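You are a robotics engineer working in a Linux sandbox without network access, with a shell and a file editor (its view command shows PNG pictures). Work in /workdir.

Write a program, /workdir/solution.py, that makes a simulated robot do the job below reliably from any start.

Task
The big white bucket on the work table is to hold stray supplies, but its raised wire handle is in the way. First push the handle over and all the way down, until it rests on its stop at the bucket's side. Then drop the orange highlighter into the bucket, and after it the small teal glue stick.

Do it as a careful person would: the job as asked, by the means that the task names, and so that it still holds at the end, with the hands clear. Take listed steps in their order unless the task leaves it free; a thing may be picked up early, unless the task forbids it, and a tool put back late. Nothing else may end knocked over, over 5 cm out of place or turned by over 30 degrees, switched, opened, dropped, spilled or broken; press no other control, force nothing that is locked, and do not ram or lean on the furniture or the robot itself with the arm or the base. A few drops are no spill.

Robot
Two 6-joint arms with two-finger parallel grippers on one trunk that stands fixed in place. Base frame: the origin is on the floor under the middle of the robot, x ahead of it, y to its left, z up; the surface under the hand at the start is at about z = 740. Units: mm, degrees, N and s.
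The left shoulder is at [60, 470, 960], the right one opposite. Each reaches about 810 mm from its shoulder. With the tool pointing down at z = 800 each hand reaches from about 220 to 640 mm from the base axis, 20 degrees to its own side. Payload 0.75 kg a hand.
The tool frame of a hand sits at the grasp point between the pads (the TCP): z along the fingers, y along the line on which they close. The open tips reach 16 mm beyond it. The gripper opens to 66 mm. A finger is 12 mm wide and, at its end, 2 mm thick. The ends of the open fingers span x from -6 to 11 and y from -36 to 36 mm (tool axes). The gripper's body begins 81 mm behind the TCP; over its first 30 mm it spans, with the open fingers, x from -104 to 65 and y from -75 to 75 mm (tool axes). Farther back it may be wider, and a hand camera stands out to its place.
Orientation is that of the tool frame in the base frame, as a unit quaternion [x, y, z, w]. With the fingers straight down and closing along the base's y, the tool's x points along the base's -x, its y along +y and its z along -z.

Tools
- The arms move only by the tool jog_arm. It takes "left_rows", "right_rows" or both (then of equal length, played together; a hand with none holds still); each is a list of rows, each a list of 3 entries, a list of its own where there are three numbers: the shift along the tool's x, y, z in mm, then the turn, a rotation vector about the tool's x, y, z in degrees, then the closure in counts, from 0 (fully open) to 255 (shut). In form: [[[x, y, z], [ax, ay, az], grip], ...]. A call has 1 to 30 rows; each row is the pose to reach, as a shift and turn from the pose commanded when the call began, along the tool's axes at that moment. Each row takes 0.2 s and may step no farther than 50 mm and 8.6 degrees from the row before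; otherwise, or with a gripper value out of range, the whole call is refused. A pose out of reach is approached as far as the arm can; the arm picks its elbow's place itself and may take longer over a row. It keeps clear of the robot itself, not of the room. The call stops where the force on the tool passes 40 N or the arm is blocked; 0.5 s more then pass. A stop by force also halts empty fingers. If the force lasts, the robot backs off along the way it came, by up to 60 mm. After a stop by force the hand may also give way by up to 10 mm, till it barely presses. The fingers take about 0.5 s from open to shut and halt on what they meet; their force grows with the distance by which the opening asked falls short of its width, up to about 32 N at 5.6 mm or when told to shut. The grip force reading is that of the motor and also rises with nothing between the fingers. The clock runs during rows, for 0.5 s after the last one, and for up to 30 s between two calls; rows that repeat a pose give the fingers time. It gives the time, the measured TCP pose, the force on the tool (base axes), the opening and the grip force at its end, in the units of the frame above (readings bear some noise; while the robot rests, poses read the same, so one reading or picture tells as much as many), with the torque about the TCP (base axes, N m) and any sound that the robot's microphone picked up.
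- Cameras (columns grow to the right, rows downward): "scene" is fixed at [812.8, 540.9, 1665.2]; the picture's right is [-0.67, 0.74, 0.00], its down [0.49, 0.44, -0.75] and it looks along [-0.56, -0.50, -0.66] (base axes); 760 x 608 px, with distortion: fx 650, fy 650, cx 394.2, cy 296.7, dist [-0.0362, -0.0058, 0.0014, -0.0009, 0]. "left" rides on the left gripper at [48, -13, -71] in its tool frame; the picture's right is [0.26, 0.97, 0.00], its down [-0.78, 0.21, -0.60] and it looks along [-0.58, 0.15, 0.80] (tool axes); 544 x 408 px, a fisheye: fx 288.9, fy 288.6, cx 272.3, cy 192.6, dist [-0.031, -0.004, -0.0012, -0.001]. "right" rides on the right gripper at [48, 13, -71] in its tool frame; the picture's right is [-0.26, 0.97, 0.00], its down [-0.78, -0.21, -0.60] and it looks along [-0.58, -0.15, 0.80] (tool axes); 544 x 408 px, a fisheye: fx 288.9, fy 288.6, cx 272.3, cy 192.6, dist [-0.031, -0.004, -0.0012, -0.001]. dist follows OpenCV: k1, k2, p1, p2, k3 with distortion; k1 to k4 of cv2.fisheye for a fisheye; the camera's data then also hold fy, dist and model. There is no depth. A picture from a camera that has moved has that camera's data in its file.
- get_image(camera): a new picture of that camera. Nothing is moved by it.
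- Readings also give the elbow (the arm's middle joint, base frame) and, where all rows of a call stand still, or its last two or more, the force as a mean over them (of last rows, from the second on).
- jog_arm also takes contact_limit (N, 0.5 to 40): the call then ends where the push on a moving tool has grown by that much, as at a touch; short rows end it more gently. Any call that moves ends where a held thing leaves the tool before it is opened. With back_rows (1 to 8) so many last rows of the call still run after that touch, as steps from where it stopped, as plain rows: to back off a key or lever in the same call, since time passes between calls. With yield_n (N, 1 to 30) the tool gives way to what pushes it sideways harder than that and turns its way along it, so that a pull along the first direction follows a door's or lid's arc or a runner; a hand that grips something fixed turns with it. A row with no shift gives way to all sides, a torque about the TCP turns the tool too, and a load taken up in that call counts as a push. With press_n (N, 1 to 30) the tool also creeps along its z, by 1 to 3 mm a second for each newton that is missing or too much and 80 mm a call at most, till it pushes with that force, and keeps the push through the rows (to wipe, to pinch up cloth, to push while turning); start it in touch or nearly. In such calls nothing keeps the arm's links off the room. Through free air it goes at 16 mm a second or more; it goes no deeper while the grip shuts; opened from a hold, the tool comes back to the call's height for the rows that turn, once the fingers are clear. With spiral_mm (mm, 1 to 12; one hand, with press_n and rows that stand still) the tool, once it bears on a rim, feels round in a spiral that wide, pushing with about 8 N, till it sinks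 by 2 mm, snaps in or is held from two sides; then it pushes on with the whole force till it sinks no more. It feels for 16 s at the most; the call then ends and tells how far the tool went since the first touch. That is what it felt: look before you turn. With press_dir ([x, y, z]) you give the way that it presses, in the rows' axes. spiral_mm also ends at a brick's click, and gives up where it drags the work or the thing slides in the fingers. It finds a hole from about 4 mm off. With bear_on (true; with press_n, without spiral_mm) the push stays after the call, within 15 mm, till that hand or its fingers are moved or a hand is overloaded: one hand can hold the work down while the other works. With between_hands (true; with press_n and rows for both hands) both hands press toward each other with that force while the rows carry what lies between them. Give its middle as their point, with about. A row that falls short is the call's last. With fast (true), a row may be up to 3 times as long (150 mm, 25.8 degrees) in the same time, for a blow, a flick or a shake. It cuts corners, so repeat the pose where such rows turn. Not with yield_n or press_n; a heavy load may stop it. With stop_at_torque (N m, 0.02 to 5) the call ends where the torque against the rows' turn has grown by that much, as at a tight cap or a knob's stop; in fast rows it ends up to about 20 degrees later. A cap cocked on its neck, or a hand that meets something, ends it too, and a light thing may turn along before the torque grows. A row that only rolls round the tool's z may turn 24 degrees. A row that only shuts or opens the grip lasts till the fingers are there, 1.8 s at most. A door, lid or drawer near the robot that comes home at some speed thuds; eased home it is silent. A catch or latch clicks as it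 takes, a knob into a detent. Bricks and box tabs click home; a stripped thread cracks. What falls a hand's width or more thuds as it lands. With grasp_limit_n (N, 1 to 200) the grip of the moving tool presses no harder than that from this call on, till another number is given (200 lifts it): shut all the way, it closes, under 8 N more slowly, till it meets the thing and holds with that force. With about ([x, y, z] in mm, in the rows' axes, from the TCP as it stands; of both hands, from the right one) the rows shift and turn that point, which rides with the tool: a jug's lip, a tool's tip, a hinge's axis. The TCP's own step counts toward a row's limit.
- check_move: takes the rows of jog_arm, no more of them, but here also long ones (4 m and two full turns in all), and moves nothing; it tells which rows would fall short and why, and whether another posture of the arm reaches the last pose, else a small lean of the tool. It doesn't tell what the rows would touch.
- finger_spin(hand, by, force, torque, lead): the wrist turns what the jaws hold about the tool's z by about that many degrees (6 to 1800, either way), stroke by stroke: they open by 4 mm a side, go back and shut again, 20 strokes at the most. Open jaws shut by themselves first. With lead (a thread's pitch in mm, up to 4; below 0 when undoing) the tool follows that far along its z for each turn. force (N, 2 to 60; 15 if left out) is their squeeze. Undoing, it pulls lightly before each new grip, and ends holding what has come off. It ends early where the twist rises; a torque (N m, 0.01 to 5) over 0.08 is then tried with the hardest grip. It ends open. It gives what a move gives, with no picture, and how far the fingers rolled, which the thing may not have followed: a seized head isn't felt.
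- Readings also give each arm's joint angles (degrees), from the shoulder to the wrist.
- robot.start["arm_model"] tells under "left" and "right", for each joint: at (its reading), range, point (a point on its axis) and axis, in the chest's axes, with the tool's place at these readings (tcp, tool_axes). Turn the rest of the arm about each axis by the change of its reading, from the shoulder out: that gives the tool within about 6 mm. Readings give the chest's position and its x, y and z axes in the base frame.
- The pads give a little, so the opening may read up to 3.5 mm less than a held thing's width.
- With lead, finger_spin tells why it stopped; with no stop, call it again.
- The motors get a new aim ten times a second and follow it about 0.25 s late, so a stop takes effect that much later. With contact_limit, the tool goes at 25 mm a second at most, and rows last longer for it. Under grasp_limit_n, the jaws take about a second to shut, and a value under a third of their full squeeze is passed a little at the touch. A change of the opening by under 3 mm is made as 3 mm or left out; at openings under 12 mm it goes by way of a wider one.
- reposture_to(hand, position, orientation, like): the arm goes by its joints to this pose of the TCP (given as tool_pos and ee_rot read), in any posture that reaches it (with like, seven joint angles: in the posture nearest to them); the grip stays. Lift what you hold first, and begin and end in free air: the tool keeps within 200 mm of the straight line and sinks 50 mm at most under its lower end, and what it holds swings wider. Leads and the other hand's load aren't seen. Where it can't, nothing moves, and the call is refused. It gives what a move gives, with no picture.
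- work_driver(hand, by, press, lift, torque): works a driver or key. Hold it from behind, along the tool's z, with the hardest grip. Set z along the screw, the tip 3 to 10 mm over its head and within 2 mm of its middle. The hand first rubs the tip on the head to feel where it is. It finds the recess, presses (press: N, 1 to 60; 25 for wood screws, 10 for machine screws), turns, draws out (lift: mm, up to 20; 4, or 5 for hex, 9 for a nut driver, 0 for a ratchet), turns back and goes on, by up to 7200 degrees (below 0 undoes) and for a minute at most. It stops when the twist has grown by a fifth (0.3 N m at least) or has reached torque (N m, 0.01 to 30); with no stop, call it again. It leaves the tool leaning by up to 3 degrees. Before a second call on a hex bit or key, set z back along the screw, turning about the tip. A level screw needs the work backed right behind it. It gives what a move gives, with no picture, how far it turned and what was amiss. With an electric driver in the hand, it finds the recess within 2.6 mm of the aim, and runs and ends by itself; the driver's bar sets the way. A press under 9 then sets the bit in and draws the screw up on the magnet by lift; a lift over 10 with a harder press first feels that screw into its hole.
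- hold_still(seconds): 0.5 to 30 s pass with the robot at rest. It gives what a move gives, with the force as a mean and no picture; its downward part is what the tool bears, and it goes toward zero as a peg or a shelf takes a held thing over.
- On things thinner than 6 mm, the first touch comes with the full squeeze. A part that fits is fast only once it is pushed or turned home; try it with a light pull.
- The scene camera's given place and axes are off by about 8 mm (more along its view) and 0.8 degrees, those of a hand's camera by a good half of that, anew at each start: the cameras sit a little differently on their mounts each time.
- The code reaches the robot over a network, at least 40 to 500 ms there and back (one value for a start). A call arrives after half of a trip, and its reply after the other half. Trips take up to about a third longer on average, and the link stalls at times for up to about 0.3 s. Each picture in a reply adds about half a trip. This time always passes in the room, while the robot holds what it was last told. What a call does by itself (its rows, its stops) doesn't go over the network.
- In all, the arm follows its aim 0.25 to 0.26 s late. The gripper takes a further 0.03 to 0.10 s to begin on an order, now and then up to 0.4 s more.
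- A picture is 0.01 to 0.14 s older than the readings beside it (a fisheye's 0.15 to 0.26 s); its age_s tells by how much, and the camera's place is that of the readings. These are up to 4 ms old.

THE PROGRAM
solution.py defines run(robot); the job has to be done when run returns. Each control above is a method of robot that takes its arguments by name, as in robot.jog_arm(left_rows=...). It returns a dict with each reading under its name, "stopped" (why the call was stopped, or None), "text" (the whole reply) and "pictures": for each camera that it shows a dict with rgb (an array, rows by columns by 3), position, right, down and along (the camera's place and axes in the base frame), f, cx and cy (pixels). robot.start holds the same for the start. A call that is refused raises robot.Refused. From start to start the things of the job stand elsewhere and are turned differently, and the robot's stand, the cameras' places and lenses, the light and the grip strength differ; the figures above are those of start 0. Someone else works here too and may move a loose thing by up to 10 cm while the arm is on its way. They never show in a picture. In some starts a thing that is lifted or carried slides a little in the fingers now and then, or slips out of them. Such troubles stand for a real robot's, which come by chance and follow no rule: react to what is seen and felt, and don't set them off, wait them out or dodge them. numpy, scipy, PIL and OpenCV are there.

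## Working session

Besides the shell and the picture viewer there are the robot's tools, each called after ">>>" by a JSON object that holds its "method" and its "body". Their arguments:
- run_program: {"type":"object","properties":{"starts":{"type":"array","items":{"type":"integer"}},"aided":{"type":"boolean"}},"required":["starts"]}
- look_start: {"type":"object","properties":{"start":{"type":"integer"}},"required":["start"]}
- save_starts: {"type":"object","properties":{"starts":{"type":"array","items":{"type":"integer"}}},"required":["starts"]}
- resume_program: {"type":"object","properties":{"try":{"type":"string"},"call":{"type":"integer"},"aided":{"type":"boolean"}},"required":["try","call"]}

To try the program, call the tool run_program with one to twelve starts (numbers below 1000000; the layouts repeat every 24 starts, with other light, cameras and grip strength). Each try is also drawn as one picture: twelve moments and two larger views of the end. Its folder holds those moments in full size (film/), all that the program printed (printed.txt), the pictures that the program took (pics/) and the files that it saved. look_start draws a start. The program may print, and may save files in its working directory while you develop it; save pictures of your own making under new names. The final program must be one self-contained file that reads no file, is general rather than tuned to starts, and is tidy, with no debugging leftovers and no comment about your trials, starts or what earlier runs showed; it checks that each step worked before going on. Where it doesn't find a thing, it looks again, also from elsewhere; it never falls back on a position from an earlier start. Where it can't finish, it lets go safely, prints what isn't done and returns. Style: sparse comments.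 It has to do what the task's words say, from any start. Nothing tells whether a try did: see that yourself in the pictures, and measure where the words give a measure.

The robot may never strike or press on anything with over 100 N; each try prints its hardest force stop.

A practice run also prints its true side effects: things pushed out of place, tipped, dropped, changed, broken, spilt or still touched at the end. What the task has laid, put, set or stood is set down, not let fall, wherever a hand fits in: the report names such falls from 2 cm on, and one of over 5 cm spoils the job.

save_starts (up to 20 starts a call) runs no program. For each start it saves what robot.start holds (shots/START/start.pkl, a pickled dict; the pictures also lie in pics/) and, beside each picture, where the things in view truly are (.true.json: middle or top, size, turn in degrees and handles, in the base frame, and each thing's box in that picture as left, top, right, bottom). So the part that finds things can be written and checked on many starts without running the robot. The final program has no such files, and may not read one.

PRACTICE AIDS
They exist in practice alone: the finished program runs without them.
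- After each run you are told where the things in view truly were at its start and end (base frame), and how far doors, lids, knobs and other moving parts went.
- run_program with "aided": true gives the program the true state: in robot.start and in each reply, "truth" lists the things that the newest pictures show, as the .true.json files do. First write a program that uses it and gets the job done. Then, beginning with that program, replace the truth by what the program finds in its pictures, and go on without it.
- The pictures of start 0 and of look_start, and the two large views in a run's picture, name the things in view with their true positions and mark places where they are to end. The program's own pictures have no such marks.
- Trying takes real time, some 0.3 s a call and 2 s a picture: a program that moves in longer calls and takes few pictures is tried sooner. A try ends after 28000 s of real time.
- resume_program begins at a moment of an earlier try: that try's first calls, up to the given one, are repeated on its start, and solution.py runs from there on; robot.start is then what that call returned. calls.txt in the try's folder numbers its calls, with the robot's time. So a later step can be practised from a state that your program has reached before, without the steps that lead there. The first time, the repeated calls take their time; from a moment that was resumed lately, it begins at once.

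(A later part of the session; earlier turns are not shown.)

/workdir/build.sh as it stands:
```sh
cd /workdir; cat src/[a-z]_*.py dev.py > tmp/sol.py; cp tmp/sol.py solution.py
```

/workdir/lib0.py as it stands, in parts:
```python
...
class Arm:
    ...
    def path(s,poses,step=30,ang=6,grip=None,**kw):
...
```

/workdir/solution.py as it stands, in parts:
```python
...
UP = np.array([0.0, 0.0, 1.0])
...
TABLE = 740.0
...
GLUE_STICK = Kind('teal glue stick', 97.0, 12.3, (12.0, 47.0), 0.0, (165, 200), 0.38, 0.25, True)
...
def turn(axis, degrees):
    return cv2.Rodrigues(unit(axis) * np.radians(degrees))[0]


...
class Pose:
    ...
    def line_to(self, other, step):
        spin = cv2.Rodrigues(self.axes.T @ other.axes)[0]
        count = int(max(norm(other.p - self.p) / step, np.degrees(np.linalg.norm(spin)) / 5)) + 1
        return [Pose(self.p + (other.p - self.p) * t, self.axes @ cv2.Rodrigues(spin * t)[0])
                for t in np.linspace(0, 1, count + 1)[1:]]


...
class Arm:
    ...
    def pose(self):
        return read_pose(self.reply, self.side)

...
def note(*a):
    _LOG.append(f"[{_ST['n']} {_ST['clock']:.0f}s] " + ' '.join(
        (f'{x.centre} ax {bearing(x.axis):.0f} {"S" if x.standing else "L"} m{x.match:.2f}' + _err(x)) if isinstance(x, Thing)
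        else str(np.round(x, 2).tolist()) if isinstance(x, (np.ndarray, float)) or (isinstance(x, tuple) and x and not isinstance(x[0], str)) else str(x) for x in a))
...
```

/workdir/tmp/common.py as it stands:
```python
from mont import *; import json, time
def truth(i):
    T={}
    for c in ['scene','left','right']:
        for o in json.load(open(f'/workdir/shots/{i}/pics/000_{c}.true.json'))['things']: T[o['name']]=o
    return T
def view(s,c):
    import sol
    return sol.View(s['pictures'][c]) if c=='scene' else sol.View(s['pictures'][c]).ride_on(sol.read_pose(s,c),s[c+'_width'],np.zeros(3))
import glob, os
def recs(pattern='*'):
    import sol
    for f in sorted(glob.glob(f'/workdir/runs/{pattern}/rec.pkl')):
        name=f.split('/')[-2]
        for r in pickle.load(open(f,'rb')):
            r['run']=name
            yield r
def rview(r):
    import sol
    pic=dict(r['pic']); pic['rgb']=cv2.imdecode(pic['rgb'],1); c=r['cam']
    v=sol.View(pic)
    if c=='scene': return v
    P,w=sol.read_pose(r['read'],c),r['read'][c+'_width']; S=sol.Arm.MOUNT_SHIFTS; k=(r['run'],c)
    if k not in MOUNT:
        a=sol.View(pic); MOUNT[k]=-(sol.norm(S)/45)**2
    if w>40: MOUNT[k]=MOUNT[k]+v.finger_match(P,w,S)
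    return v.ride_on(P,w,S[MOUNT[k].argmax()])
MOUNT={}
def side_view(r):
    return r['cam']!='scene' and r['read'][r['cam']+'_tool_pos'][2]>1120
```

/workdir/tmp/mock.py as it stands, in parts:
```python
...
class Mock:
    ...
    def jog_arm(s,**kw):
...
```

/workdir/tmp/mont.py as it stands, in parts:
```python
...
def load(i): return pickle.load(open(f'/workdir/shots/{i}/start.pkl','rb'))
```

```bash
cd /workdir && sed -n 1,290p src/f_job.py
```

```text
# ---------------------------------------------------------------- the job

def best_of(options):
    """The choice with the highest score among (score, choice) pairs, or None."""
    return max(options, key=lambda option: option[0], default=(None, None))[1]


def grasp_pose(thing, grasp, width=None):
    """The hand's pose for a grasp: yaw, pitch, sideways lean and place along the thing."""
    yaw, pitch, lean, along = grasp
    if thing.standing:
        axes = tool_axes(yaw, pitch)
        return Pose(at_height(thing.centre, thing.top - 25) - PAD_X * axes[:, 0], axes)
    yaw += (bearing(thing.axis) - yaw + 90) % 180 - 90
    axes = tool_axes(yaw, pitch) @ turn((1, 0, 0), lean)
    tips = (finger_pair(width or thing.gape) @ axes[2]).min()
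    height = -tips - thing.kind.radius
    aside = heading(yaw + 90) * (axes[:, 2] @ heading(yaw + 90)) * height / axes[2, 2]
    return Pose(at_height(thing.centre + along * heading(yaw) + aside, TABLE - tips), axes)


class Job:
    def __init__(self, robot):
        self.robot = robot
        self.room = Room()
        self.right, self.left = self.arms = [Arm(robot, side, self.room) for side in ('right', 'left')]
        self.scene_bias = np.zeros(3)
        self.label_yaw = None
        self.lifted_from = {}
        self.passed_on = set()
        self.midway = table_grid(MIDWAY, 220)
        self.bare = np.zeros(self.midway.shape[:2], bool)
        self.used = []

    def scene(self):
        return View(self.robot.get_image(camera='scene')['pictures']['scene'])

    def other(self, arm):
        return self.left if arm is self.right else self.right

    def repeats(self, pose, within=30):
        """How many poses like this one the step has used; a new round prefers others."""
        return sum(norm(pose.p - used.p) < within and np.trace(pose.axes.T @ used.axes) > 2.8 for used in self.used)

    def park(self, arm):
        home = Pose(at_height(arm.shoulder + (230, 0, 0), 1160), tool_axes(0, 0))
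        if norm(arm.aim.p - home.p) > 30:
            arm.travel(home)

    def look_from(self, arm, pose):
        self.used.append(pose)
        self.park(self.other(arm))
        arm.travel(pose)
        arm.set_width(OPEN_WIDTH)
        return arm.look()

    # ---- the bucket and its handle

    def view_from_side(self, centre, merit):
        """A picture of the whole bucket, from the place with the highest merit(arm, pose, direction of view)."""
        options = []
        for arm, direction in itertools.product(self.arms, range(-80, 81, 10)):
            squint = bearing(arm.first_pose.axes.T @ arm.first_view.axes[:, 2] * (-1, 1, 0))
            pose = Pose(at_height(centre, 1150) - 290 * heading(direction), tool_axes(direction - squint * 0.7, 17))
            if abs(pose.p[1]) < 520 and pose.p[0] > 110 and arm.reaches(pose, 3) and arm.clearance(pose) > 50:
                cost = 0.3 * (arm is self.left) + 0.02 * arm.strain(pose) + self.repeats(pose, 120)
                options.append((merit(arm, pose, direction) - cost, (arm, pose)))
        if not options:
            raise Trouble('there is no place to view the bucket from')
        return self.look_from(*best_of(options))

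    def search_bucket(self):
        for y in (-200, -200, 100, -400):
            spot = np.array([480.0, y, 0])
            sight = sight_bucket(self.view_from_side(spot, lambda arm, _, direction: -abs(direction - arm.facing(spot)) / 90))
            if sight:
                return sight
        raise Trouble('the bucket was not found')

    def study_bucket(self):
        """Find the bucket and the yaw of its label, which tells the side that the handle folds to."""
        overview = sight_bucket(self.scene())
        sights = [overview or self.search_bucket()]
        yaws = np.arange(0, 360, 2.0)
        for views_left in range(4, -1, -1):
            centre = np.average([s.centre for s in sights], 0, [s.support ** 2 for s in sights])
            found, seen = np.sum([handle_match(sight, yaws, UPRIGHT) for sight in sights], 0)
            yaw, share = yaws[found.argmax()], found.max() / max(seen[found.argmax()], 1)
            votes = sum(label_votes(sight, yaw) - label_votes(sight, yaw + 180) for sight in sights)
            self.room.bucket = centre
            self.room.handle = handle_shape(centre, yaw, UPRIGHT).reshape(-1, 3)
            self.scene_bias = centre - overview.centre if overview else self.scene_bias
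            note('study', centre, yaw, votes, share, [round(s.support, 2) for s in sights])
            sure = len(sights) > 1 and (abs(votes) >= 16 and share > 0.5 or not views_left and abs(votes) >= 6 and share > 0.4)
            if sure or share > 0.6:
                self.label_yaw = yaw if votes > 0 else yaw + 180
            if sure:
                return
            if views_left:
                view = self.view_from_side(centre, lambda _, __, direction: abs(heading(direction) @ heading(yaw)))
                sight = sight_bucket(view, centre)
                if sight and norm(sight.centre - centre) < 65:
                    sights.append(sight)
                elif sight and sight.support > 0.5:
                    self.room.move_bucket(sight.centre - centre)
                    raise Trouble('the bucket has moved')
        found, seen = np.sum([handle_match(sight, yaws, STOP) for sight in sights], 0)
        if share < 0.45 and found.max() > 0.5 * seen[found.argmax()]:
            self.label_yaw = yaws[found.argmax()]
            raise Trouble('the handle is no longer upright')
        raise Trouble('the pictures do not show which way the handle folds')

    def track_bucket(self, *views):
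        """Follow the bucket in these pictures. Returns its sights, and whether it has been moved."""
        sights = [sight_bucket(view, self.room.bucket, MIN_SUPPORT if view.fisheye else 0.25) for view in views]
        sights = sorted(filter(None, sights), key=lambda sight: sight.view.fisheye)
        note('track', [(s.view.fisheye, round(s.support, 2), (s.centre + self.scene_bias * (not s.view.fisheye) - self.room.bucket).round().tolist()) for s in sights])
        for sight in sights:
            if not sight.view.fisheye:
                shift, tolerance = sight.centre + self.scene_bias - self.room.bucket, 15 if sight.support > 0.6 else 35
            elif sight.support > 0.55:
                shift, tolerance = sight.centre - self.room.bucket, 45
            else:
                continue
            if norm(shift) < tolerance:
                break
            self.room.move_bucket(shift)
            return sights, True
        return sights, False

    def check_bucket(self, arm):
        if self.track_bucket(arm.look(), self.scene())[1]:
            raise Trouble('the bucket has moved')

    def measure_handle(self):
        """The handle's angle above level. One that no picture shows is down behind the bucket."""
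        self.track_bucket(self.scene())
        centre, yaw = self.room.bucket, self.label_yaw
        shapes = np.array([handle_shape(centre, yaw, angle) for angle in (STOP, UPRIGHT)])
        angles, yaws = np.meshgrid(np.arange(STOP, UPRIGHT + 1, 5), yaw + np.arange(-6, 7, 3))
        found = seen = np.zeros(angles.shape)

        def merit(arm, pose, _):
            eye = arm.camera_at(pose)
            down, upright = np.mean(arm.sees(pose, shapes) & ~behind_bucket(eye, centre, shapes), (1, 2))
            side_on = norm(np.cross(unit(shapes[0, 2].mean(0) - eye), rising(yaw, STOP + 90)))
            return 2 * down * min(side_on / 0.7, 1) + 0.7 * upright

        for views_left in (2, 1, 0):
            for sight in self.track_bucket(self.view_from_side(self.room.bucket, merit), self.scene())[0]:
                counts = np.reshape(handle_match(sight, yaws, angles), (2, *angles.shape))
                found, seen = found + counts[0], seen + counts[1]
            share = (found / np.maximum(seen, 30)).max(0)
            note('angles', share.round(2), seen[2])
            down, higher = share[:3].max(), share[4:].max()
            if down > max(0.55, higher + 0.08):
                return STOP
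            if higher > max(0.7 if views_left else 0.55, down + 0.2):
                return angles[0, share.argmax()]
        if seen[:, -1].max() < 40:
            raise Trouble('the handle cannot be seen')
        return UPRIGHT if share[-1] > max(0.45, down) else STOP

    def plan_push(self, angle):
        """An arm with the start and end of a sweep in which its shut fingers reach through the handle."""
        centre, yaw = self.room.bucket, self.label_yaw
        axis, rise, forward = heading(yaw), rising(yaw, angle), rising(yaw, angle - 90)
        falling = np.vstack([handle_shape(centre, yaw, a).reshape(-1, 3)[::2] for a in np.linspace(angle - 15, STOP + 15, 7)])
        sweep = min(50, GRIP_RISE * np.radians(angle - STOP) - 10)
        options = []
        for arm, place, swivel, pitch, roll in itertools.product(
                self.arms, (90, 72, 108, 55, 125, 42, 138, 32, 148), range(-60, 61, 15), range(10, 81, 10), (0, 60, -60)):
            along, up, _ = heading(place)
            contact = at_height(centre, PIVOT_Z) + (WIRE_SPAN + (WIRE_RISE - WIRE_SPAN) * up) * (along * axis + up * rise)
            axes = tool_axes(arm.facing(contact) + swivel, pitch, roll)
            inward = -axes[:, 2] @ (along * axis + up * rise)
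            if inward < 0.6:
                continue
            touch = Pose(contact + (34 / inward - TIP) * axes[:, 2], axes)
            end = touch.moved(sweep * forward)
            for run_up in (80, 65, 50):
                start = touch.moved(-run_up * forward)
                if not (arm.reaches(start, 2) and arm.reaches(end, 2) and arm.raised(start, 1150)):
                    continue
                points, radii = arm.body(end)
                gap = min(arm.clearance(start, 0), arm.clearance(arm.raised(start, start.p[2] + 40) or start, 0),
                          arm.clearance(end, 0, ['handle']), (cdist(points, falling).min(1) - radii).min())
                cost = (0.2 * abs(place - 90) + 0.05 * (pitch + abs(swivel) + abs(roll)) + 3 * (arm is self.left)
                        + 0.6 * max(arm.strain(start), arm.strain(end)) + 15 * self.repeats(start))
                if gap > 12:
                    options.append((min(gap, 45) - cost, (arm, start, end)))
        if not options:
            raise Trouble('the handle is out of reach')
        return best_of(options)

    def fold_handle(self):
        """One round of work on the handle. Returns True once it is seen to rest on its stop."""
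        angle = UPRIGHT if self.label_yaw is None else self.measure_handle()
        if angle == STOP:
            self.room.handle = None
            return True
        if angle > UPRIGHT - 10:
            self.study_bucket()
        self.room.handle = handle_shape(self.room.bucket, self.label_yaw, angle).reshape(-1, 3)
        arm, start, end = self.plan_push(angle)
        note('push', arm.side, self.room.bucket, self.label_yaw, start.p, arm.clearance(start, 0), arm.angles(start))
        self.park(self.other(arm))
        arm.travel(arm.raised(start, 1150))
        self.check_bucket(arm)
        self.used.append(start)
        arm.set_width(0)
        arm.travel(start)
        arm.settle(start, 6)
        self.check_bucket(arm)
        arm.slide(end, 8)
        arm.back_off(-60 * end.axes[:, 2])
        return False

    # ---- finding and taking a thing

    def spot(self, view, kind, near=None, within=np.inf):
        """The best match of the thing on the table, outside the bucket, or None."""
        for thing in sight_things(view, kind, near):
            outside = self.room.bucket is None or norm((thing.centre - self.room.bucket) * FLAT) > FOOT_R
            if outside and (near is None or norm((thing.centre - near) * FLAT) < within):
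                return thing
        return None

    def lookout(self, arm, spot, yaws, heights):
        """A pose from which the hand camera shows the table around the spot, or None."""
        spot = at_height(spot, TABLE + 20)
        around = spot + np.vstack([r * heading(np.arange(0, 360, 30.0)) for r in (25, 60, 75, 120)])
        options = []
        for yaw, z, back, pitch in itertools.product(yaws, heights, (-30, 10, 50, 90, 130), (0, -15, 15)):
            pose = Pose(at_height(spot, z) - back * heading(yaw), tool_axes(yaw, pitch))
            if arm.reaches(pose, 3) and arm.clearance(pose, OPEN_WIDTH) > 30:
                eye = arm.camera_at(pose)
                shown = arm.sees(pose, around) & ~self.room.hidden(eye, around)
                cost = 0.002 * (norm(eye - spot) + abs(pitch) + 5 * arm.strain(pose)) + 0.1 * (yaw != yaws[0])
                options.append((shown.mean() - cost - 0.3 * self.repeats(pose, 50), pose))
        return best_of(options)

    def find(self, kind):
        """Look for the thing with the scene camera, first as the arms stand and then with them parked."""
        view = self.scene()
        self.track_bucket(view)
        thing = self.spot(view, kind)
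        if thing is None or thing.match < 0.5:
            for arm in self.arms:
                self.park(arm)
            thing = self.spot(self.scene(), kind)
        return thing

    def search(self, kind):
        """Look for the thing with the hands, all over the table."""
        last = self.room.things.pop(kind, None)
        spots = [last.centre] if last else []
        spots += [self.room.bucket + 200 * heading(direction) for direction in (135, 200, 70, 270, 0)]
        spots += [np.array([x, y, 0.0]) for x, y in ((330, 180), (330, 420), (540, 250), (300, -30))]
        for spot in spots:
            arm = self.left if spot[1] > 0 else self.right
            pose = self.lookout(arm, spot, arm.facing(spot) + np.array([0, 45, -45]), (1060, 1140))
            thing = pose and self.spot(self.look_from(arm, pose), kind)
            if thing and thing.match > 0.5:
                return thing
        raise Trouble(f'the {kind.name} was not found')

    def grasps(self, arm, thing):
        """The grasps from above that this arm can make, with their scores."""
        facing = arm.facing(thing.centre)
        if thing.standing:
            grasps = itertools.product(facing + np.arange(-150, 151, 15), range(-30, 31, 10), [0], [0])
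        else:
            spare = thing.kind.length / 2 - 22
            grasps = itertools.product(bearing(thing.axis) + np.array([0, 180]), (0, 12, -12, 25, -25, 40, -40),
                                       (0, 10, -10, 20, -20), np.linspace(-spare, spare, 5))
        for grasp in grasps:
            pose = grasp_pose(thing, grasp)
            if arm.reaches(pose, 6) and arm.reaches(pose.moved(90 * UP), 2):
                gap = min(arm.clearance(pose.moved(z * UP), thing.gape, [thing.kind]) for z in (0, 45, 90))
                overhang = np.mean(self.room.beside_clutter(pose.apply(arm.HOUSING)) < 15)
                cost = (0.25 * abs(grasp[1]) + 0.6 * abs(grasp[2]) + 0.15 * abs(grasp[3]) + 0.02 * abs(arm.angles(pose)[5])
                        + 0.4 * arm.strain(pose) + 10 * overhang + 12 * self.repeats(pose, 25))
                if gap > 5:
                    yield min(gap, 35) - cost, grasp

    def choose_arm(self, thing, at_hand=None):
        """The arm with the best grasp, favouring one that also reaches the bucket."""
        options = []
```

```bash
cd /workdir && sed -n 290,570p src/f_job.py
```

```text
        options = []
        for arm in self.arms:
            bonus = 25 * self.suits(arm, thing.in_hand()) + 6 * (arm is at_hand)
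            options += [(score + bonus, (arm, grasp)) for score, grasp in self.grasps(arm, thing)]
        if not options:
            raise Trouble(f'the {thing.kind.name} is out of reach')
        return best_of(options)

    def resight(self, view, thing, within):
        seen = self.spot(view, thing.kind, thing.centre, within)
        note('resight', thing.kind.name, seen)
        if seen is None:
            raise Trouble(f'the {thing.kind.name} is not where it was seen')
        self.room.things[thing.kind] = seen
        return seen

    def track_things(self, view):
        for kind, known in self.room.things.items():
            seen = self.spot(view, kind, known.centre, 130)
            if seen and seen.match > 0.6:
                self.room.things[kind] = seen

    def survey(self, view, thing):
        """Note what stands around the thing."""
        self.track_things(view)
        cells = table_grid(thing.centre, 150)
        occupied = sort_cells(view, cells)[1]
        for known in self.room.things.values():
            body = known.spine()
            shadow = view.on_level(view.project(np.vstack([body, 2 * body[[0, -1]] - body[[1, -2]]])), TABLE)
            occupied &= cdist(cells.reshape(-1, 3), shadow).min(1).reshape(occupied.shape) > 3 * known.kind.radius
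        self.room.clutter = cells[occupied][::3]

    def line_up(self, arm, thing):
        """Bring the open fingers just above the thing. Returns it as last seen, and the grasp."""
        planned = grasp = None

        def above():
            pose = grasp_pose(thing, grasp)
            return Pose(at_height(pose.p, thing.top + TIP + 30), pose.axes)

        for _ in range(5):
            if (planned is None or norm(thing.centre - planned.centre) > 15
                    or abs(thing.axis @ planned.axis) < 0.98):
                planned, grasp = thing, best_of(self.grasps(arm, thing))
                note('grasp', arm.side, grasp, len(self.room.clutter))
                if grasp is None:
                    raise Trouble(f'the {arm.side} hand cannot get at the {thing.kind.name}')
                arm.set_width(thing.gape)
                arm.travel(above(), [thing.kind])
            arm.settle(above(), 4)
            thing = self.resight(arm.look(), thing, 50)
            if abs(thing.axis @ planned.axis) >= 0.98 and norm((above().p - arm.pose.p) * FLAT) < 8:
                return thing, grasp
        raise Trouble(f'the hand did not get in line with the {thing.kind.name}')

    def inspect(self, arm, thing, grasp):
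        """A close look at the thing and what stands around it."""
        if not self.suits(arm, thing.in_hand()) and not self.bare.any():
            self.map_midway(arm)
        pose = self.lookout(arm, thing.centre, (grasp[0], arm.facing(thing.centre)), TABLE + np.array([190, 240, 300]))
        view = self.look_from(arm, pose or grasp_pose(thing, grasp).moved(90 * UP))
        thing = self.resight(view, thing, 170)
        self.survey(view, thing)
        return thing

    def pick(self, thing):
        kind = thing.kind
        self.room.things[kind] = thing
        arm, grasp = self.choose_arm(thing)
        try:
            thing = self.inspect(arm, thing, grasp)
            first, (arm, grasp) = arm, self.choose_arm(thing, arm)
            if arm is not first:
                thing = self.inspect(arm, thing, grasp)
            thing, grasp = self.line_up(arm, thing)
            self.grip(arm, thing, grasp)
        except Trouble:
            self.used.append(grasp_pose(thing, grasp))
            raise
        finally:
            self.room.clutter = np.zeros((0, 3))
        self.lifted_from[kind] = arm.pose
        del self.room.things[kind]
        arm.back_off(90 * UP)
        return arm

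    def grip(self, arm, thing, grasp):
        kind = thing.kind
        hover = 0 if thing.standing else 10 * UP
        pose = grasp_pose(thing, grasp).moved(hover)
        arm.slide(pose, 8)
        note('first', arm.pose.p - pose.p, arm.aim.p - arm.pose.p)
        arm.settle(pose, 3)
        note('down', arm.pose.p - pose.p, arm.aim.p - arm.pose.p)
        if arm.pose.p[2] > pose.p[2] + 7:
            raise Trouble(f'something keeps the fingers from the {kind.name}')
        seen = self.resight(arm.look(), thing, 25)
        note('offset', arm.pose.local(grasp_pose(seen, grasp).p))
        if seen.standing != thing.standing:
            raise Trouble(f'the {kind.name} stands otherwise than it seemed')
        thing = Thing(kind, (thing.centre + seen.centre) / 2, thing.axis)
        if grasp[2]:
            # Leaning fingers can sink farther once they are nearly shut.
            arm.set_width(2 * kind.radius + 10)
        arm.settle(grasp_pose(thing, grasp, round(arm.width)).moved(hover), 3.5)
        if not thing.standing:
            arm.touch_down()
            note('touch', arm.pose.p - grasp_pose(thing, grasp, round(arm.width)).p, arm.aim.p - arm.pose.p, arm.reply[arm.side + '_contact_force'])
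        arm.set_width(0)
        note('width', arm.width)
        if not arm.grips(kind):
            raise Trouble(f'the fingers missed the {kind.name}')
        if arm.width < 2 * kind.radius - 3.5 and not any(norm(used.p - pose.p) < 40 for used in self.used):
            raise Trouble(f'the fingers have only the edge of the {kind.name}')
        arm.load = Thing(kind, arm.pose.local(thing.centre), thing.axis @ arm.pose.axes)

    # ---- putting it away

    def drop_pose(self, arm, load):
        """A pose that holds the load low in the bucket's mouth, or None."""
        centre = self.room.bucket
        facing = arm.facing(centre)
        options = []
        for pitch, roll, short, z in itertools.product(range(0, 61, 10), (0, 45, -45), (0, 25), (-25, 0, 25, 45, 65)):
            axes = tool_axes(facing, pitch, roll)
            pose = Pose(at_height(centre - short * heading(facing) - axes @ load.centre, RIM_Z + z), axes)
            if arm.reaches(pose, 3) and arm.raised(pose, RIM_Z + 90):
                gap = arm.clearance(pose, OPEN_WIDTH)
                if gap > 22 and norm((pose.apply(load.spine()) - centre) * FLAT).max() < RIM_R - 45:
                    cost = 0.2 * z + 0.1 * pitch + 0.4 * short + 0.05 * abs(roll) + 1.2 * arm.strain(pose)
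                    options.append((min(gap, 35) - cost, pose))
        return best_of(options)

    def suits(self, arm, load):
        """Whether this arm reaches the bucket with ease, or at least as well as the other."""
        def strain(one):
            pose = self.drop_pose(one, load)
            return one.strain(pose) if pose else np.inf

        return strain(arm) < max(9, strain(self.other(arm)) + 4)

    def drop(self, arm, pose):
        # The load may swing down in the fingers, so it crosses the rim with its whole length to spare.
        hang = norm(arm.load.spine()).max() + arm.load.kind.radius
        hover = arm.raised(pose, RIM_Z + SAG + 25 + hang) or arm.raised(pose, RIM_Z + 90)
        arm.travel(hover, level=hover.p[2])
        self.check_bucket(arm)
        arm.travel(pose)
        arm.settle(pose, 8)
        self.check_bucket(arm)
        note('drop', arm.side, arm.angles(pose), _rel(arm.load.kind), arm.pose.apply(arm.load.centre) - self.room.bucket)
        load, arm.load = arm.load, None
        arm.set_width(load.gape)

    def map_midway(self, arm):
        """Look which part of the table between the arms is bare."""
        pose = self.lookout(arm, MIDWAY, arm.facing(MIDWAY) + np.array([0, 45, -45]), (1020, 1080, 1140))
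        if pose:
            view = self.look_from(arm, pose)
            self.track_things(view)
            self.bare |= sort_cells(view, self.midway)[0]

    def handover_pose(self, arm):
        """A pose that puts the load on a bare spot where the other hand can take it, or None."""
        load = arm.load
        held = self.lifted_from[load.kind]
        taken = self.midway[~self.bare][:, :2]
        places = []
        for spot, swivel in itertools.product(MIDWAY + block(range(-60, 101, 20), range(-120, 121, 20), [0]), range(-90, 91, 30)):
            axes = turn(UP, arm.facing(spot) - arm.facing(held.p) + swivel) @ held.axes
            pose = Pose(at_height(spot - axes @ load.centre, held.p[2]), axes)
            space = cdist(pose.apply(load.spine())[:, :2], taken).min(initial=60)
            if space > 30 and arm.reaches(pose, 6) and arm.reaches(pose.moved(90 * UP), 2):
                gap = min(arm.clearance(pose.moved(z * UP), load.gape) for z in (0, 60))
                cost = 0.1 * norm(spot - MIDWAY) + 0.03 * abs(swivel) + 0.4 * arm.strain(pose) + 12 * self.repeats(pose)
                if gap > 20:
                    places.append((min(gap, 50) + 0.5 * space - cost, pose))
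        options = []
        for score, pose in sorted(places, key=lambda place: -place[0])[:12]:
            options += [(score + ease, pose) for ease, _ in self.grasps(self.other(arm), load.placed(pose))]
        return best_of(options)

    def set_down(self, arm, pose):
        self.used.append(pose)
        arm.travel(pose.moved(90 * UP))
        arm.slide(pose.moved(15 * UP), 10)
        arm.touch_down()
        note('set down', pose.p, arm.pose.p - pose.p, arm.clearance(pose))
        load, arm.load = arm.load, None
        self.room.things[load.kind] = load.placed(arm.pose)
        arm.set_width(load.gape)
        arm.back_off(90 * UP)

    def in_bucket(self, kind):
        centre = self.room.bucket
        floor = at_height(centre, TABLE + 10) + np.vstack([r * heading(np.arange(0, 360, 30.0)) for r in (50, 85, 105)])
        options = []
        for arm, pitch, roll, back, aside, z in itertools.product(
                self.arms, (-10, 0, 15, 30, 45), (0, 90, -90, 160, -160), (0, 40), (-40, 0, 40), (1030, 1070)):
            facing = arm.facing(centre)
            pose = Pose(at_height(centre, z) - back * heading(facing) + aside * heading(facing + 90),
                        tool_axes(facing, pitch, roll))
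            if arm.reaches(pose, 3) and arm.clearance(pose, OPEN_WIDTH) > 30:
                eye = arm.camera_at(pose)
                mouth = floor + (eye - floor) * (RIM_Z - TABLE) / (eye[2] - TABLE)
                shown = arm.sees(pose, floor) & (norm((mouth - centre) * FLAT) < RIM_R - 25)
                cost = abs(roll) / 2000 + norm(pose.p - arm.aim.p) / 4000 + arm.strain(pose) / 50
                options.append((shown.mean() - cost - 0.3 * self.repeats(pose, 50), (arm, pose)))
        return bool(options) and shows_inside(self.look_from(*best_of(options)), kind, centre)

    def deliver(self, kind):
        """One round of work on a thing. Returns True once it is seen to lie in the bucket."""
        arm = next((arm for arm in self.arms if arm.load), None)
        if arm is None:
            thing = self.find(kind)
            note('found', thing)
            if thing is None and kind in self.lifted_from and self.in_bucket(kind):
                return True
            arm = self.pick(thing or self.search(kind))
        pose = self.drop_pose(arm, arm.load)
        if pose is None or kind not in self.passed_on and not self.suits(arm, arm.load):
            self.passed_on.add(kind)
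            place = self.handover_pose(arm)
            self.set_down(arm, place or self.lifted_from[kind])
            if place is None:
                self.map_midway(arm)
            self.park(arm)
            return False
        self.drop(arm, pose)
        return self.in_bucket(kind)

    # ---- going on after trouble

    def lift_clear(self):
        for arm in self.arms:
            if arm.pose.p[2] < TABLE + 130:
                if arm.load is None and 4 < arm.width < 40:
                    arm.set_width(arm.width + 20)
                arm.back_off(90 * UP)

    def attempt(self, step, rounds):
        self.used = []
        self.bare[:] = False
        for _ in range(rounds):
            try:
                self.lift_clear()
                if step():
                    return True
            except (Trouble, self.robot.Refused) as trouble:
                print(f'Looking again: {trouble}')
        return False

    def withdraw(self, arm):
        """Set down what the hand holds and park it. Returns True when that is done."""
        if arm.load:
            self.set_down(arm, self.lifted_from[arm.load.kind])
        self.park(arm)
        return True


def run(robot):
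    job = Job(robot)
    view = job.scene()
    job.room.things = {kind: thing for kind in (HIGHLIGHTER, GLUE_STICK) for thing in sight_things(view, kind)[:1]}
    steps = [('folding the handle down', job.fold_handle, 9),
             ('dropping the highlighter into the bucket', lambda: job.deliver(HIGHLIGHTER), 12),
             ('dropping the glue stick into the bucket', lambda: job.deliver(GLUE_STICK), 12)]
    while steps and job.attempt(*steps[0][1:]):
        steps.pop(0)
    undone = [name for name, _, _ in steps]
    for arm in sorted(job.arms, key=lambda arm: arm.load is None):
        if not job.attempt(lambda: job.withdraw(arm), 3):
            undone.append(f'parking the {arm.side} arm')
    print('Not done: ' + ', '.join(undone) if undone else 'Done')
```

```bash
cd /workdir && ls runs | wc -l && grep -l "slipped" runs/*/printed.txt 2>/dev/null; grep -h "Looking again" runs/0{18,19,20,21,22}*/printed.txt | sort | uniq -c | sort -rn; cat tmp/sum.py; cat tmp/floor.py
```

```text
78
runs/006_start7/printed.txt
runs/016_start6/printed.txt
     24 Looking again: there is no free spot for the orange highlighter
      9 Looking again: the right hand cannot get at the orange highlighter
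      5 Looking again: the orange highlighter is not where it was seen
      2 Looking again: the bucket has moved
      1 Looking again: the teal glue stick is not where it was seen
# usage: sum.py RUN : compact summary from logs
import glob,sys,re
for d in sorted(glob.glob(f'/workdir/runs/{sys.argv[1]}_start*'),key=lambda d:int(d.split('start')[-1])):
    L=open(d+'/log.txt').read().splitlines(); s=d.split('start')[-1]
    w=[l.split()[-1] for l in L if '] width' in l]
    dr=[l.split('] drop ')[1][0]+re.findall(r'\[[^\[\]]*\]|None',l.split('] drop ')[1])[1].replace('.0','').replace(' ','') for l in L if '] drop ' in l]
    print(s,'L%d'%(int(s)%24),L[-1].split(']')[0][1:],'w',','.join(w),'drop',' '.join(dr),'push',sum('] push' in l for l in L),'ang',sum('] angles' in l for l in L),'study',sum('] study' in l for l in L))
    for l in L:
        if ('PRINT' in l and 'Done' not in l) or 'STOPPED' in l or 'Traceback' in l or ('TEXT' in l and 'thud' not in l): print('     ',l[:210])
# usage: floor.py RUNPATTERN : last hand picture of each try
from common import *; import sys
last={}
for r in recs(sys.argv[1]):
    if r['cam']!='scene': last[r['run']]=r
out=[cv2.resize(cv2.imdecode(r['pic']['rgb'],1),(400,300)) for r in last.values()]
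mont(out,4 if len(out)>6 else 3,'/workdir/tmp/m.png',1,list(last))
```

```bash
cd /workdir && grep -n -B6 -A14 "slipped" runs/016_start6/log.txt | cut -c1-220 | head -70; echo ------; grep -n -B4 -A8 "slipped" runs/006_start7/printed.txt | cut -c1-200 | head -30
```

```text
17-[42 70s] resight orange highlighter [375.1 126.8 748.5] ax 69 L m0.87 err [-1.9  6.8  0.5]
18-[42 70s] offset [3.33, 1.51, 9.28]
19-[43 73s] sunk 12.1
20-[44 75s] sunk 0.0
21-[44 75s] touch [1.71, 0.58, -2.28] [-0.87, 1.13, -4.64] [-8.2, -14.3, 9.6]
22-[45 77s] width 14.8
23:[46 79s] PRINT Looking again: the orange highlighter slipped out of the fingers
24-[47 80s] STOPPED stopped in row 1 (right hand): the held thing left the tool; the commanded pose is now the measured one [359.1, 83.2, 809.2] [3.2, 6.4, 0.9] 21.4 [60.4, 51.9, 0.0, 58.4, 5.2, 47.8, -11.9]
25-[48 80s] track [(False, 0.79, [2.0, -4.0, 0.0])]
26-[48 80s] found [384.1  98.4 748.5] ax -112 L m0.90 err [16.1 -4.6 -0.5]
27-[52 86s] resight orange highlighter [375.9 101.4 748.5] ax 70 L m0.83 err [ 7.9 -1.6 -0.5]
28-[52 86s] grasp right [69.89, 25.0, 0.0, -19.5] 122
29-[56 92s] resight orange highlighter None
30-[56 92s] PRINT Looking again: the orange highlighter is not where it was seen
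31-[58 94s] track [(False, 0.81, [0.0, -2.0, 0.0])]
32-[58 94s] found [287.8 101.4 748.5] ax 106 L m0.84 err [14.8 -6.6  0.5]
33-[62 100s] resight orange highlighter [279.5 104.1 748.5] ax 109 L m0.89 err [ 6.5 -3.9  0.5]
34-[62 100s] grasp right [108.9, 25.0, 0.0, 0.0] 0
35-[66 105s] resight orange highlighter [275.2 105.6 748.5] ax 110 L m0.90 err [ 2.2 -2.4  0.5]
36-[67 107s] first [1.29, 1.89, -1.78] [-4.41, -2.96, -10.02]
37-[67 107s] down [1.29, 1.89, -1.78] [-4.41, -2.96, -10.02]
------
1:the orange highlighter slipped out of the fingers; looking again
2-the orange highlighter is not where it was seen; looking again
3-something keeps the fingers from the orange highlighter; looking again
4-something keeps the fingers from the orange highlighter; looking again
5-something keeps the fingers from the orange highlighter; looking again
6-something keeps the fingers from the orange highlighter; looking again
7-something keeps the fingers from the orange highlighter; looking again
8-something keeps the fingers from the orange highlighter; looking again
9-Not done: the highlighter, the glue stick
```

```bash
cd /workdir && cat > hook_slip.py <<'EOF'


# ======== dev hook: lose the load once per thing, to exercise the recovery
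_follow = Arm.follow
_lost = set()
def _slip_follow(self, path, **options):
    if self.load and self.load.kind not in _lost and len(path) > 8 and self.pose.p[2] > TABLE + 70:
        mode = int(self.first_view.rgb.sum()) % 3
        _lost.add(self.load.kind)
        cut = [1, len(path) // 3, len(path) // 2][mode]
        first = path[:cut]
        if self.load.kind is GLUE_STICK and mode == 0:
            first = self.aim.line_to(Pose(self.aim.p - 40 * UP, self.aim.axes @ turn((1, 0, 0), 25)), 10)
        _follow(self, first)
        note('HOOK lose', self.load.kind.name, mode, self.pose.p)
        self.robot.jog_arm(**{self.side + '_rows': [[[0, 0, 0], [0, 0, 0], 120]] * 3})
        self.robot.jog_arm(**{self.side + '_rows': [[[0, 0, 0], [0, 0, 0], 255]] * 4})
        return _follow(self, [self.aim] * 2)
    return _follow(self, path, **options)
Arm.follow = _slip_follow
EOF
sh build.sh && cat hook_slip.py >> solution.py && python -c "import solution"
```

```text
(no output)
```

>>> {"method": "run_program", "body": {"starts": [0,1,2,3,4,5,7,8], "aided": true}}

```text
start 0: the program ran to its end; ended at 437 s after 209 calls; force stops 0; side effects: none; picture: runs/023_start0/film.png
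truly, at the start (base frame, mm): lower bucket bail middle [494.0, -226.0, 1086.0], turned to 120.0 degrees (shut 0.0, open 120.0); highlighter middle [387.0, 173.0, 748.0], turned 169.0 degrees; gesso bucket middle [494.0, -226.0, 869.0], turned -145.0 degrees; glue stick middle [385.0, 270.0, 788.0], turned 166.0 degrees
truly, at the end (base frame, mm): lower bucket bail middle [431.0, -136.0, 894.0], turned to -0.0 degrees (shut 0.0, open 120.0); gesso bucket middle [495.0, -227.0, 869.0], turned -145.0 degrees; glue stick middle [466.0, -265.0, 757.0], turned 13.0 degrees; varnish pot lid middle [545.0, 410.0, 789.0], turned -90.0 degrees
truly, parts that move: lower bucket bail turns from 0 (shut) to 120 (open) degrees: 120 at the start, -0 to 120 on the way, -0 at the end; softbox switch turns from -9 (shut) to 9 (open) degrees: 9 at the start, 9 to 9 on the way, 9 at the end
Looking again: the orange highlighter slipped out of the fingers
Looking again: the orange highlighter slipped out of the fingers
Looking again: the teal glue stick slipped out of the fingers
Done

start 1: the program ran to its end; ended at 275 s after 140 calls; force stops 0; side effects: none; picture: runs/023_start1/film.png
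truly, at the start (base frame, mm): lower bucket bail middle [514.0, -304.0, 1086.0], turned to 120.0 degrees (shut 0.0, open 120.0); highlighter middle [367.0, -115.0, 748.0], turned 38.0 degrees; gesso bucket middle [514.0, -304.0, 869.0], turned -81.0 degrees; glue stick middle [436.0, 45.0, 788.0], turned 20.0 degrees; jar lid middle [580.0, 815.0, 1140.0], turned 0.0 degrees
truly, at the end (base frame, mm): lower bucket bail middle [446.0, -253.0, 894.0], turned to -0.0 degrees (shut 0.0, open 120.0); highlighter middle [552.0, -237.0, 752.0], turned 31.0 degrees; gesso bucket middle [556.0, -236.0, 869.0], turned -82.0 degrees; glue stick middle [586.0, -280.0, 756.0], turned 94.0 degrees; jar lid middle [580.0, 815.0, 1140.0], turned 0.0 degrees
truly, parts that move: lower bucket bail turns from 0 (shut) to 120 (open) degrees: 120 at the start, -0 to 120 on the way, -0 at the end; softbox switch turns from -9 (shut) to 9 (open) degrees: 9 at the start, 9 to 9 on the way, 9 at the end
Looking again: the bucket has moved
Looking again: the orange highlighter slipped out of the fingers
Looking again: the teal glue stick slipped out of the fingers
Done

start 2: the program ran to its end; ended at 353 s after 162 calls; force stops 0; side effects: none; picture: runs/023_start2/film.png
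truly, at the start (base frame, mm): lower bucket bail middle [537.0, -175.0, 1086.0], turned to 120.0 degrees (shut 0.0, open 120.0); highlighter middle [304.0, 123.0, 748.0], turned -21.0 degrees; gesso bucket middle [537.0, -175.0, 869.0], turned -155.0 degrees; glue stick middle [336.0, 251.0, 788.0], turned 27.0 degrees
truly, at the end (base frame, mm): lower bucket bail middle [490.0, -74.0, 894.0], turned to -0.0 degrees (shut 0.0, open 120.0); gesso bucket middle [537.0, -175.0, 869.0], turned -155.0 degrees; glue stick middle [516.0, -109.0, 757.0], turned 109.0 degrees
truly, parts that move: lower bucket bail turns from 0 (shut) to 120 (open) degrees: 120 at the start, -0 to 120 on the way, -0 at the end
Looking again: the orange highlighter slipped out of the fingers
Looking again: the teal glue stick slipped out of the fingers
Done

start 3: the program ran to its end; ended at 274 s after 146 calls; force stops 0; side effects: none; picture: runs/023_start3/film.png
truly, at the start (base frame, mm): lower bucket bail middle [418.0, -146.0, 1086.0], turned to 120.0 degrees (shut 0.0, open 120.0); highlighter middle [265.0, 173.0, 748.0], turned -133.0 degrees; gesso bucket middle [418.0, -146.0, 869.0], turned -171.0 degrees; glue stick middle [338.0, 309.0, 788.0], turned -171.0 degrees; small spray bottle trigger middle [630.0, 424.0, 920.0], turned to -0.0 degrees (shut 0.0, open 20.0); varnish pot lid middle [495.0, 360.0, 789.0], turned -90.0 degrees; sponge middle [485.0, 470.0, 756.0]
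truly, at the end (base frame, mm): lower bucket bail middle [401.0, -37.0, 894.0], turned to -0.0 degrees (shut 0.0, open 120.0); highlighter middle [380.0, -91.0, 752.0], turned -145.0 degrees; gesso bucket middle [418.0, -147.0, 869.0], turned -171.0 degrees; glue stick middle [390.0, -132.0, 766.0], turned 46.0 degrees; small spray bottle trigger middle [630.0, 424.0, 920.0], turned to -0.0 degrees (shut 0.0, open 20.0); varnish pot lid middle [495.0, 360.0, 789.0], turned -90.0 degrees
truly, parts that move: lower bucket bail turns from 0 (shut) to 120 (open) degrees: 120 at the start, -0 to 120 on the way, -0 at the end; small spray bottle trigger turns from 0 (shut) to 20 (open) degrees: -0 at the start, -0 to -0 on the way, -0 at the end
Looking again: the orange highlighter slipped out of the fingers
Looking again: the teal glue stick slipped out of the fingers
Done

start 4: the program ran to its end; ended at 264 s after 139 calls; force stops 0; side effects: none; picture: runs/023_start4/film.png
truly, at the start (base frame, mm): lower bucket bail middle [456.0, -195.0, 1086.0], turned to 120.0 degrees (shut 0.0, open 120.0); highlighter middle [296.0, 211.0, 748.0], turned -79.0 degrees; gesso bucket middle [456.0, -195.0, 869.0], turned 115.0 degrees; glue stick middle [354.0, 87.0, 788.0], turned -147.0 degrees
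truly, at the end (base frame, mm): lower bucket bail middle [557.0, -148.0, 894.0], turned to -0.0 degrees (shut 0.0, open 120.0); highlighter middle [418.0, -158.0, 752.0], turned -141.0 degrees; gesso bucket middle [456.0, -195.0, 869.0], turned 115.0 degrees
truly, parts that move: lower bucket bail turns from 0 (shut) to 120 (open) degrees: 120 at the start, -0 to 120 on the way, -0 at the end; softbox switch turns from -9 (shut) to 9 (open) degrees: 9 at the start, 9 to 9 on the way, 9 at the end
Looking again: the orange highlighter slipped out of the fingers
Looking again: the teal glue stick slipped out of the fingers
Done

start 5: the program ran to its end; ended at 432 s after 235 calls; force stops 0; side effects: none; picture: runs/023_start5/film.png
truly, at the start (base frame, mm): lower bucket bail middle [477.0, -131.0, 1086.0], turned to 120.0 degrees (shut 0.0, open 120.0); highlighter middle [315.0, 105.0, 748.0], turned 127.0 degrees; gesso bucket middle [477.0, -131.0, 869.0], turned -59.0 degrees; glue stick middle [315.0, 364.0, 788.0], turned -61.0 degrees; small spray bottle trigger middle [630.0, 474.0, 920.0], turned to -0.0 degrees (shut 0.0, open 20.0); varnish pot lid middle [495.0, 410.0, 789.0], turned -90.0 degrees; gesso pot lid middle [460.0, 308.0, 789.0], turned -90.0 degrees; sponge middle [485.0, 520.0, 756.0]; varnish pot middle [495.0, 410.0, 766.0], turned -90.0 degrees
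truly, at the end (base frame, mm): lower bucket bail middle [382.0, -189.0, 894.0], turned to -0.0 degrees (shut 0.0, open 120.0); gesso bucket middle [477.0, -131.0, 869.0], turned -59.0 degrees; glue stick middle [433.0, -184.0, 757.0], turned -129.0 degrees; small spray bottle trigger middle [630.0, 474.0, 920.0], turned to -0.0 degrees (shut 0.0, open 20.0); varnish pot lid middle [495.0, 410.0, 789.0], turned -90.0 degrees; gesso pot lid middle [460.0, 308.0, 789.0], turned -90.0 degrees; sponge middle [485.0, 520.0, 756.0]
truly, parts that move: lower bucket bail turns from 0 (shut) to 120 (open) degrees: 120 at the start, -0 to 120 on the way, -0 at the end; small spray bottle trigger turns from 0 (shut) to 20 (open) degrees: -0 at the start, -0 to -0 on the way, -0 at the end; softbox switch turns from -9 (shut) to 9 (open) degrees: 9 at the start, 9 to 9 on the way, 9 at the end
Looking again: the orange highlighter slipped out of the fingers
Looking again: the teal glue stick slipped out of the fingers
Looking again: the teal glue stick is not where it was seen
Looking again: the teal glue stick is not where it was seen
Looking again: the left hand cannot get at the teal glue stick
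Looking again: the left hand cannot get at the teal glue stick
Looking again: the teal glue stick is not where it was seen
Done

start 7: the program ran to its end; ended at 334 s after 150 calls; force stops 0; side effects: none; picture: runs/023_start7/film.png
truly, at the start (base frame, mm): lower bucket bail middle [462.0, -109.0, 1086.0], turned to 120.0 degrees (shut 0.0, open 120.0); highlighter middle [289.0, 159.0, 748.0], turned 14.0 degrees; gesso bucket middle [462.0, -109.0, 869.0], turned 130.0 degrees; glue stick middle [220.0, 245.0, 788.0], turned -80.0 degrees
truly, at the end (base frame, mm): lower bucket bail middle [547.0, -38.0, 894.0], turned to -0.0 degrees (shut 0.0, open 120.0); highlighter middle [496.0, -110.0, 752.0], turned -31.0 degrees; gesso bucket middle [462.0, -109.0, 869.0], turned 130.0 degrees; glue stick middle [516.0, -56.0, 792.0], turned 80.0 degrees; small spray bottle trigger middle [630.0, 524.0, 920.0], turned to -0.0 degrees (shut 0.0, open 20.0); gesso pot lid middle [460.0, 358.0, 789.0], turned -90.0 degrees; varnish pot lid middle [495.0, 460.0, 789.0], turned -90.0 degrees; wide brush middle [574.0, 328.0, 855.0], turned -130.0 degrees; gesso pot middle [460.0, 358.0, 766.0], turned -90.0 degrees; varnish pot middle [495.0, 460.0, 766.0], turned -90.0 degrees
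truly, parts that move: lower bucket bail turns from 0 (shut) to 120 (open) degrees: 120 at the start, -0 to 120 on the way, -0 at the end; small spray bottle trigger turns from 0 (shut) to 20 (open) degrees: -0 at the start, -0 to -0 on the way, -0 at the end; softbox switch turns from -9 (shut) to 9 (open) degrees: 9 at the start, 9 to 9 on the way, 9 at the end
Looking again: the orange highlighter slipped out of the fingers
Looking again: the teal glue stick slipped out of the fingers
Done

start 8: the program ran to its end; ended at 392 s after 211 calls; force stops 1, the hardest at 40 N; side effects: none; picture: runs/023_start8/film.png
truly, at the start (base frame, mm): lower bucket bail middle [535.0, -206.0, 1086.0], turned to 120.0 degrees (shut 0.0, open 120.0); highlighter middle [375.0, 60.0, 748.0], turned 121.0 degrees; gesso bucket middle [535.0, -206.0, 869.0], turned 158.0 degrees; glue stick middle [450.0, 203.0, 788.0], turned -175.0 degrees
truly, at the end (base frame, mm): lower bucket bail middle [576.0, -102.0, 894.0], turned to -0.0 degrees (shut 0.0, open 120.0); gesso bucket middle [535.0, -206.0, 869.0], turned 158.0 degrees; glue stick middle [546.0, -179.0, 757.0], turned 69.0 degrees; varnish pot lid middle [545.0, 410.0, 789.0], turned -90.0 degrees
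truly, parts that move: lower bucket bail turns from 0 (shut) to 120 (open) degrees: 120 at the start, -0 to 120 on the way, -0 at the end; softbox switch turns from -9 (shut) to 9 (open) degrees: 9 at the start, 9 to 9 on the way, 9 at the end
Looking again: the orange highlighter slipped out of the fingers
Looking again: the orange highlighter slipped out of the fingers
Looking again: the hand did not get in line with the teal glue stick
Looking again: the teal glue stick slipped out of the fingers
Done
```

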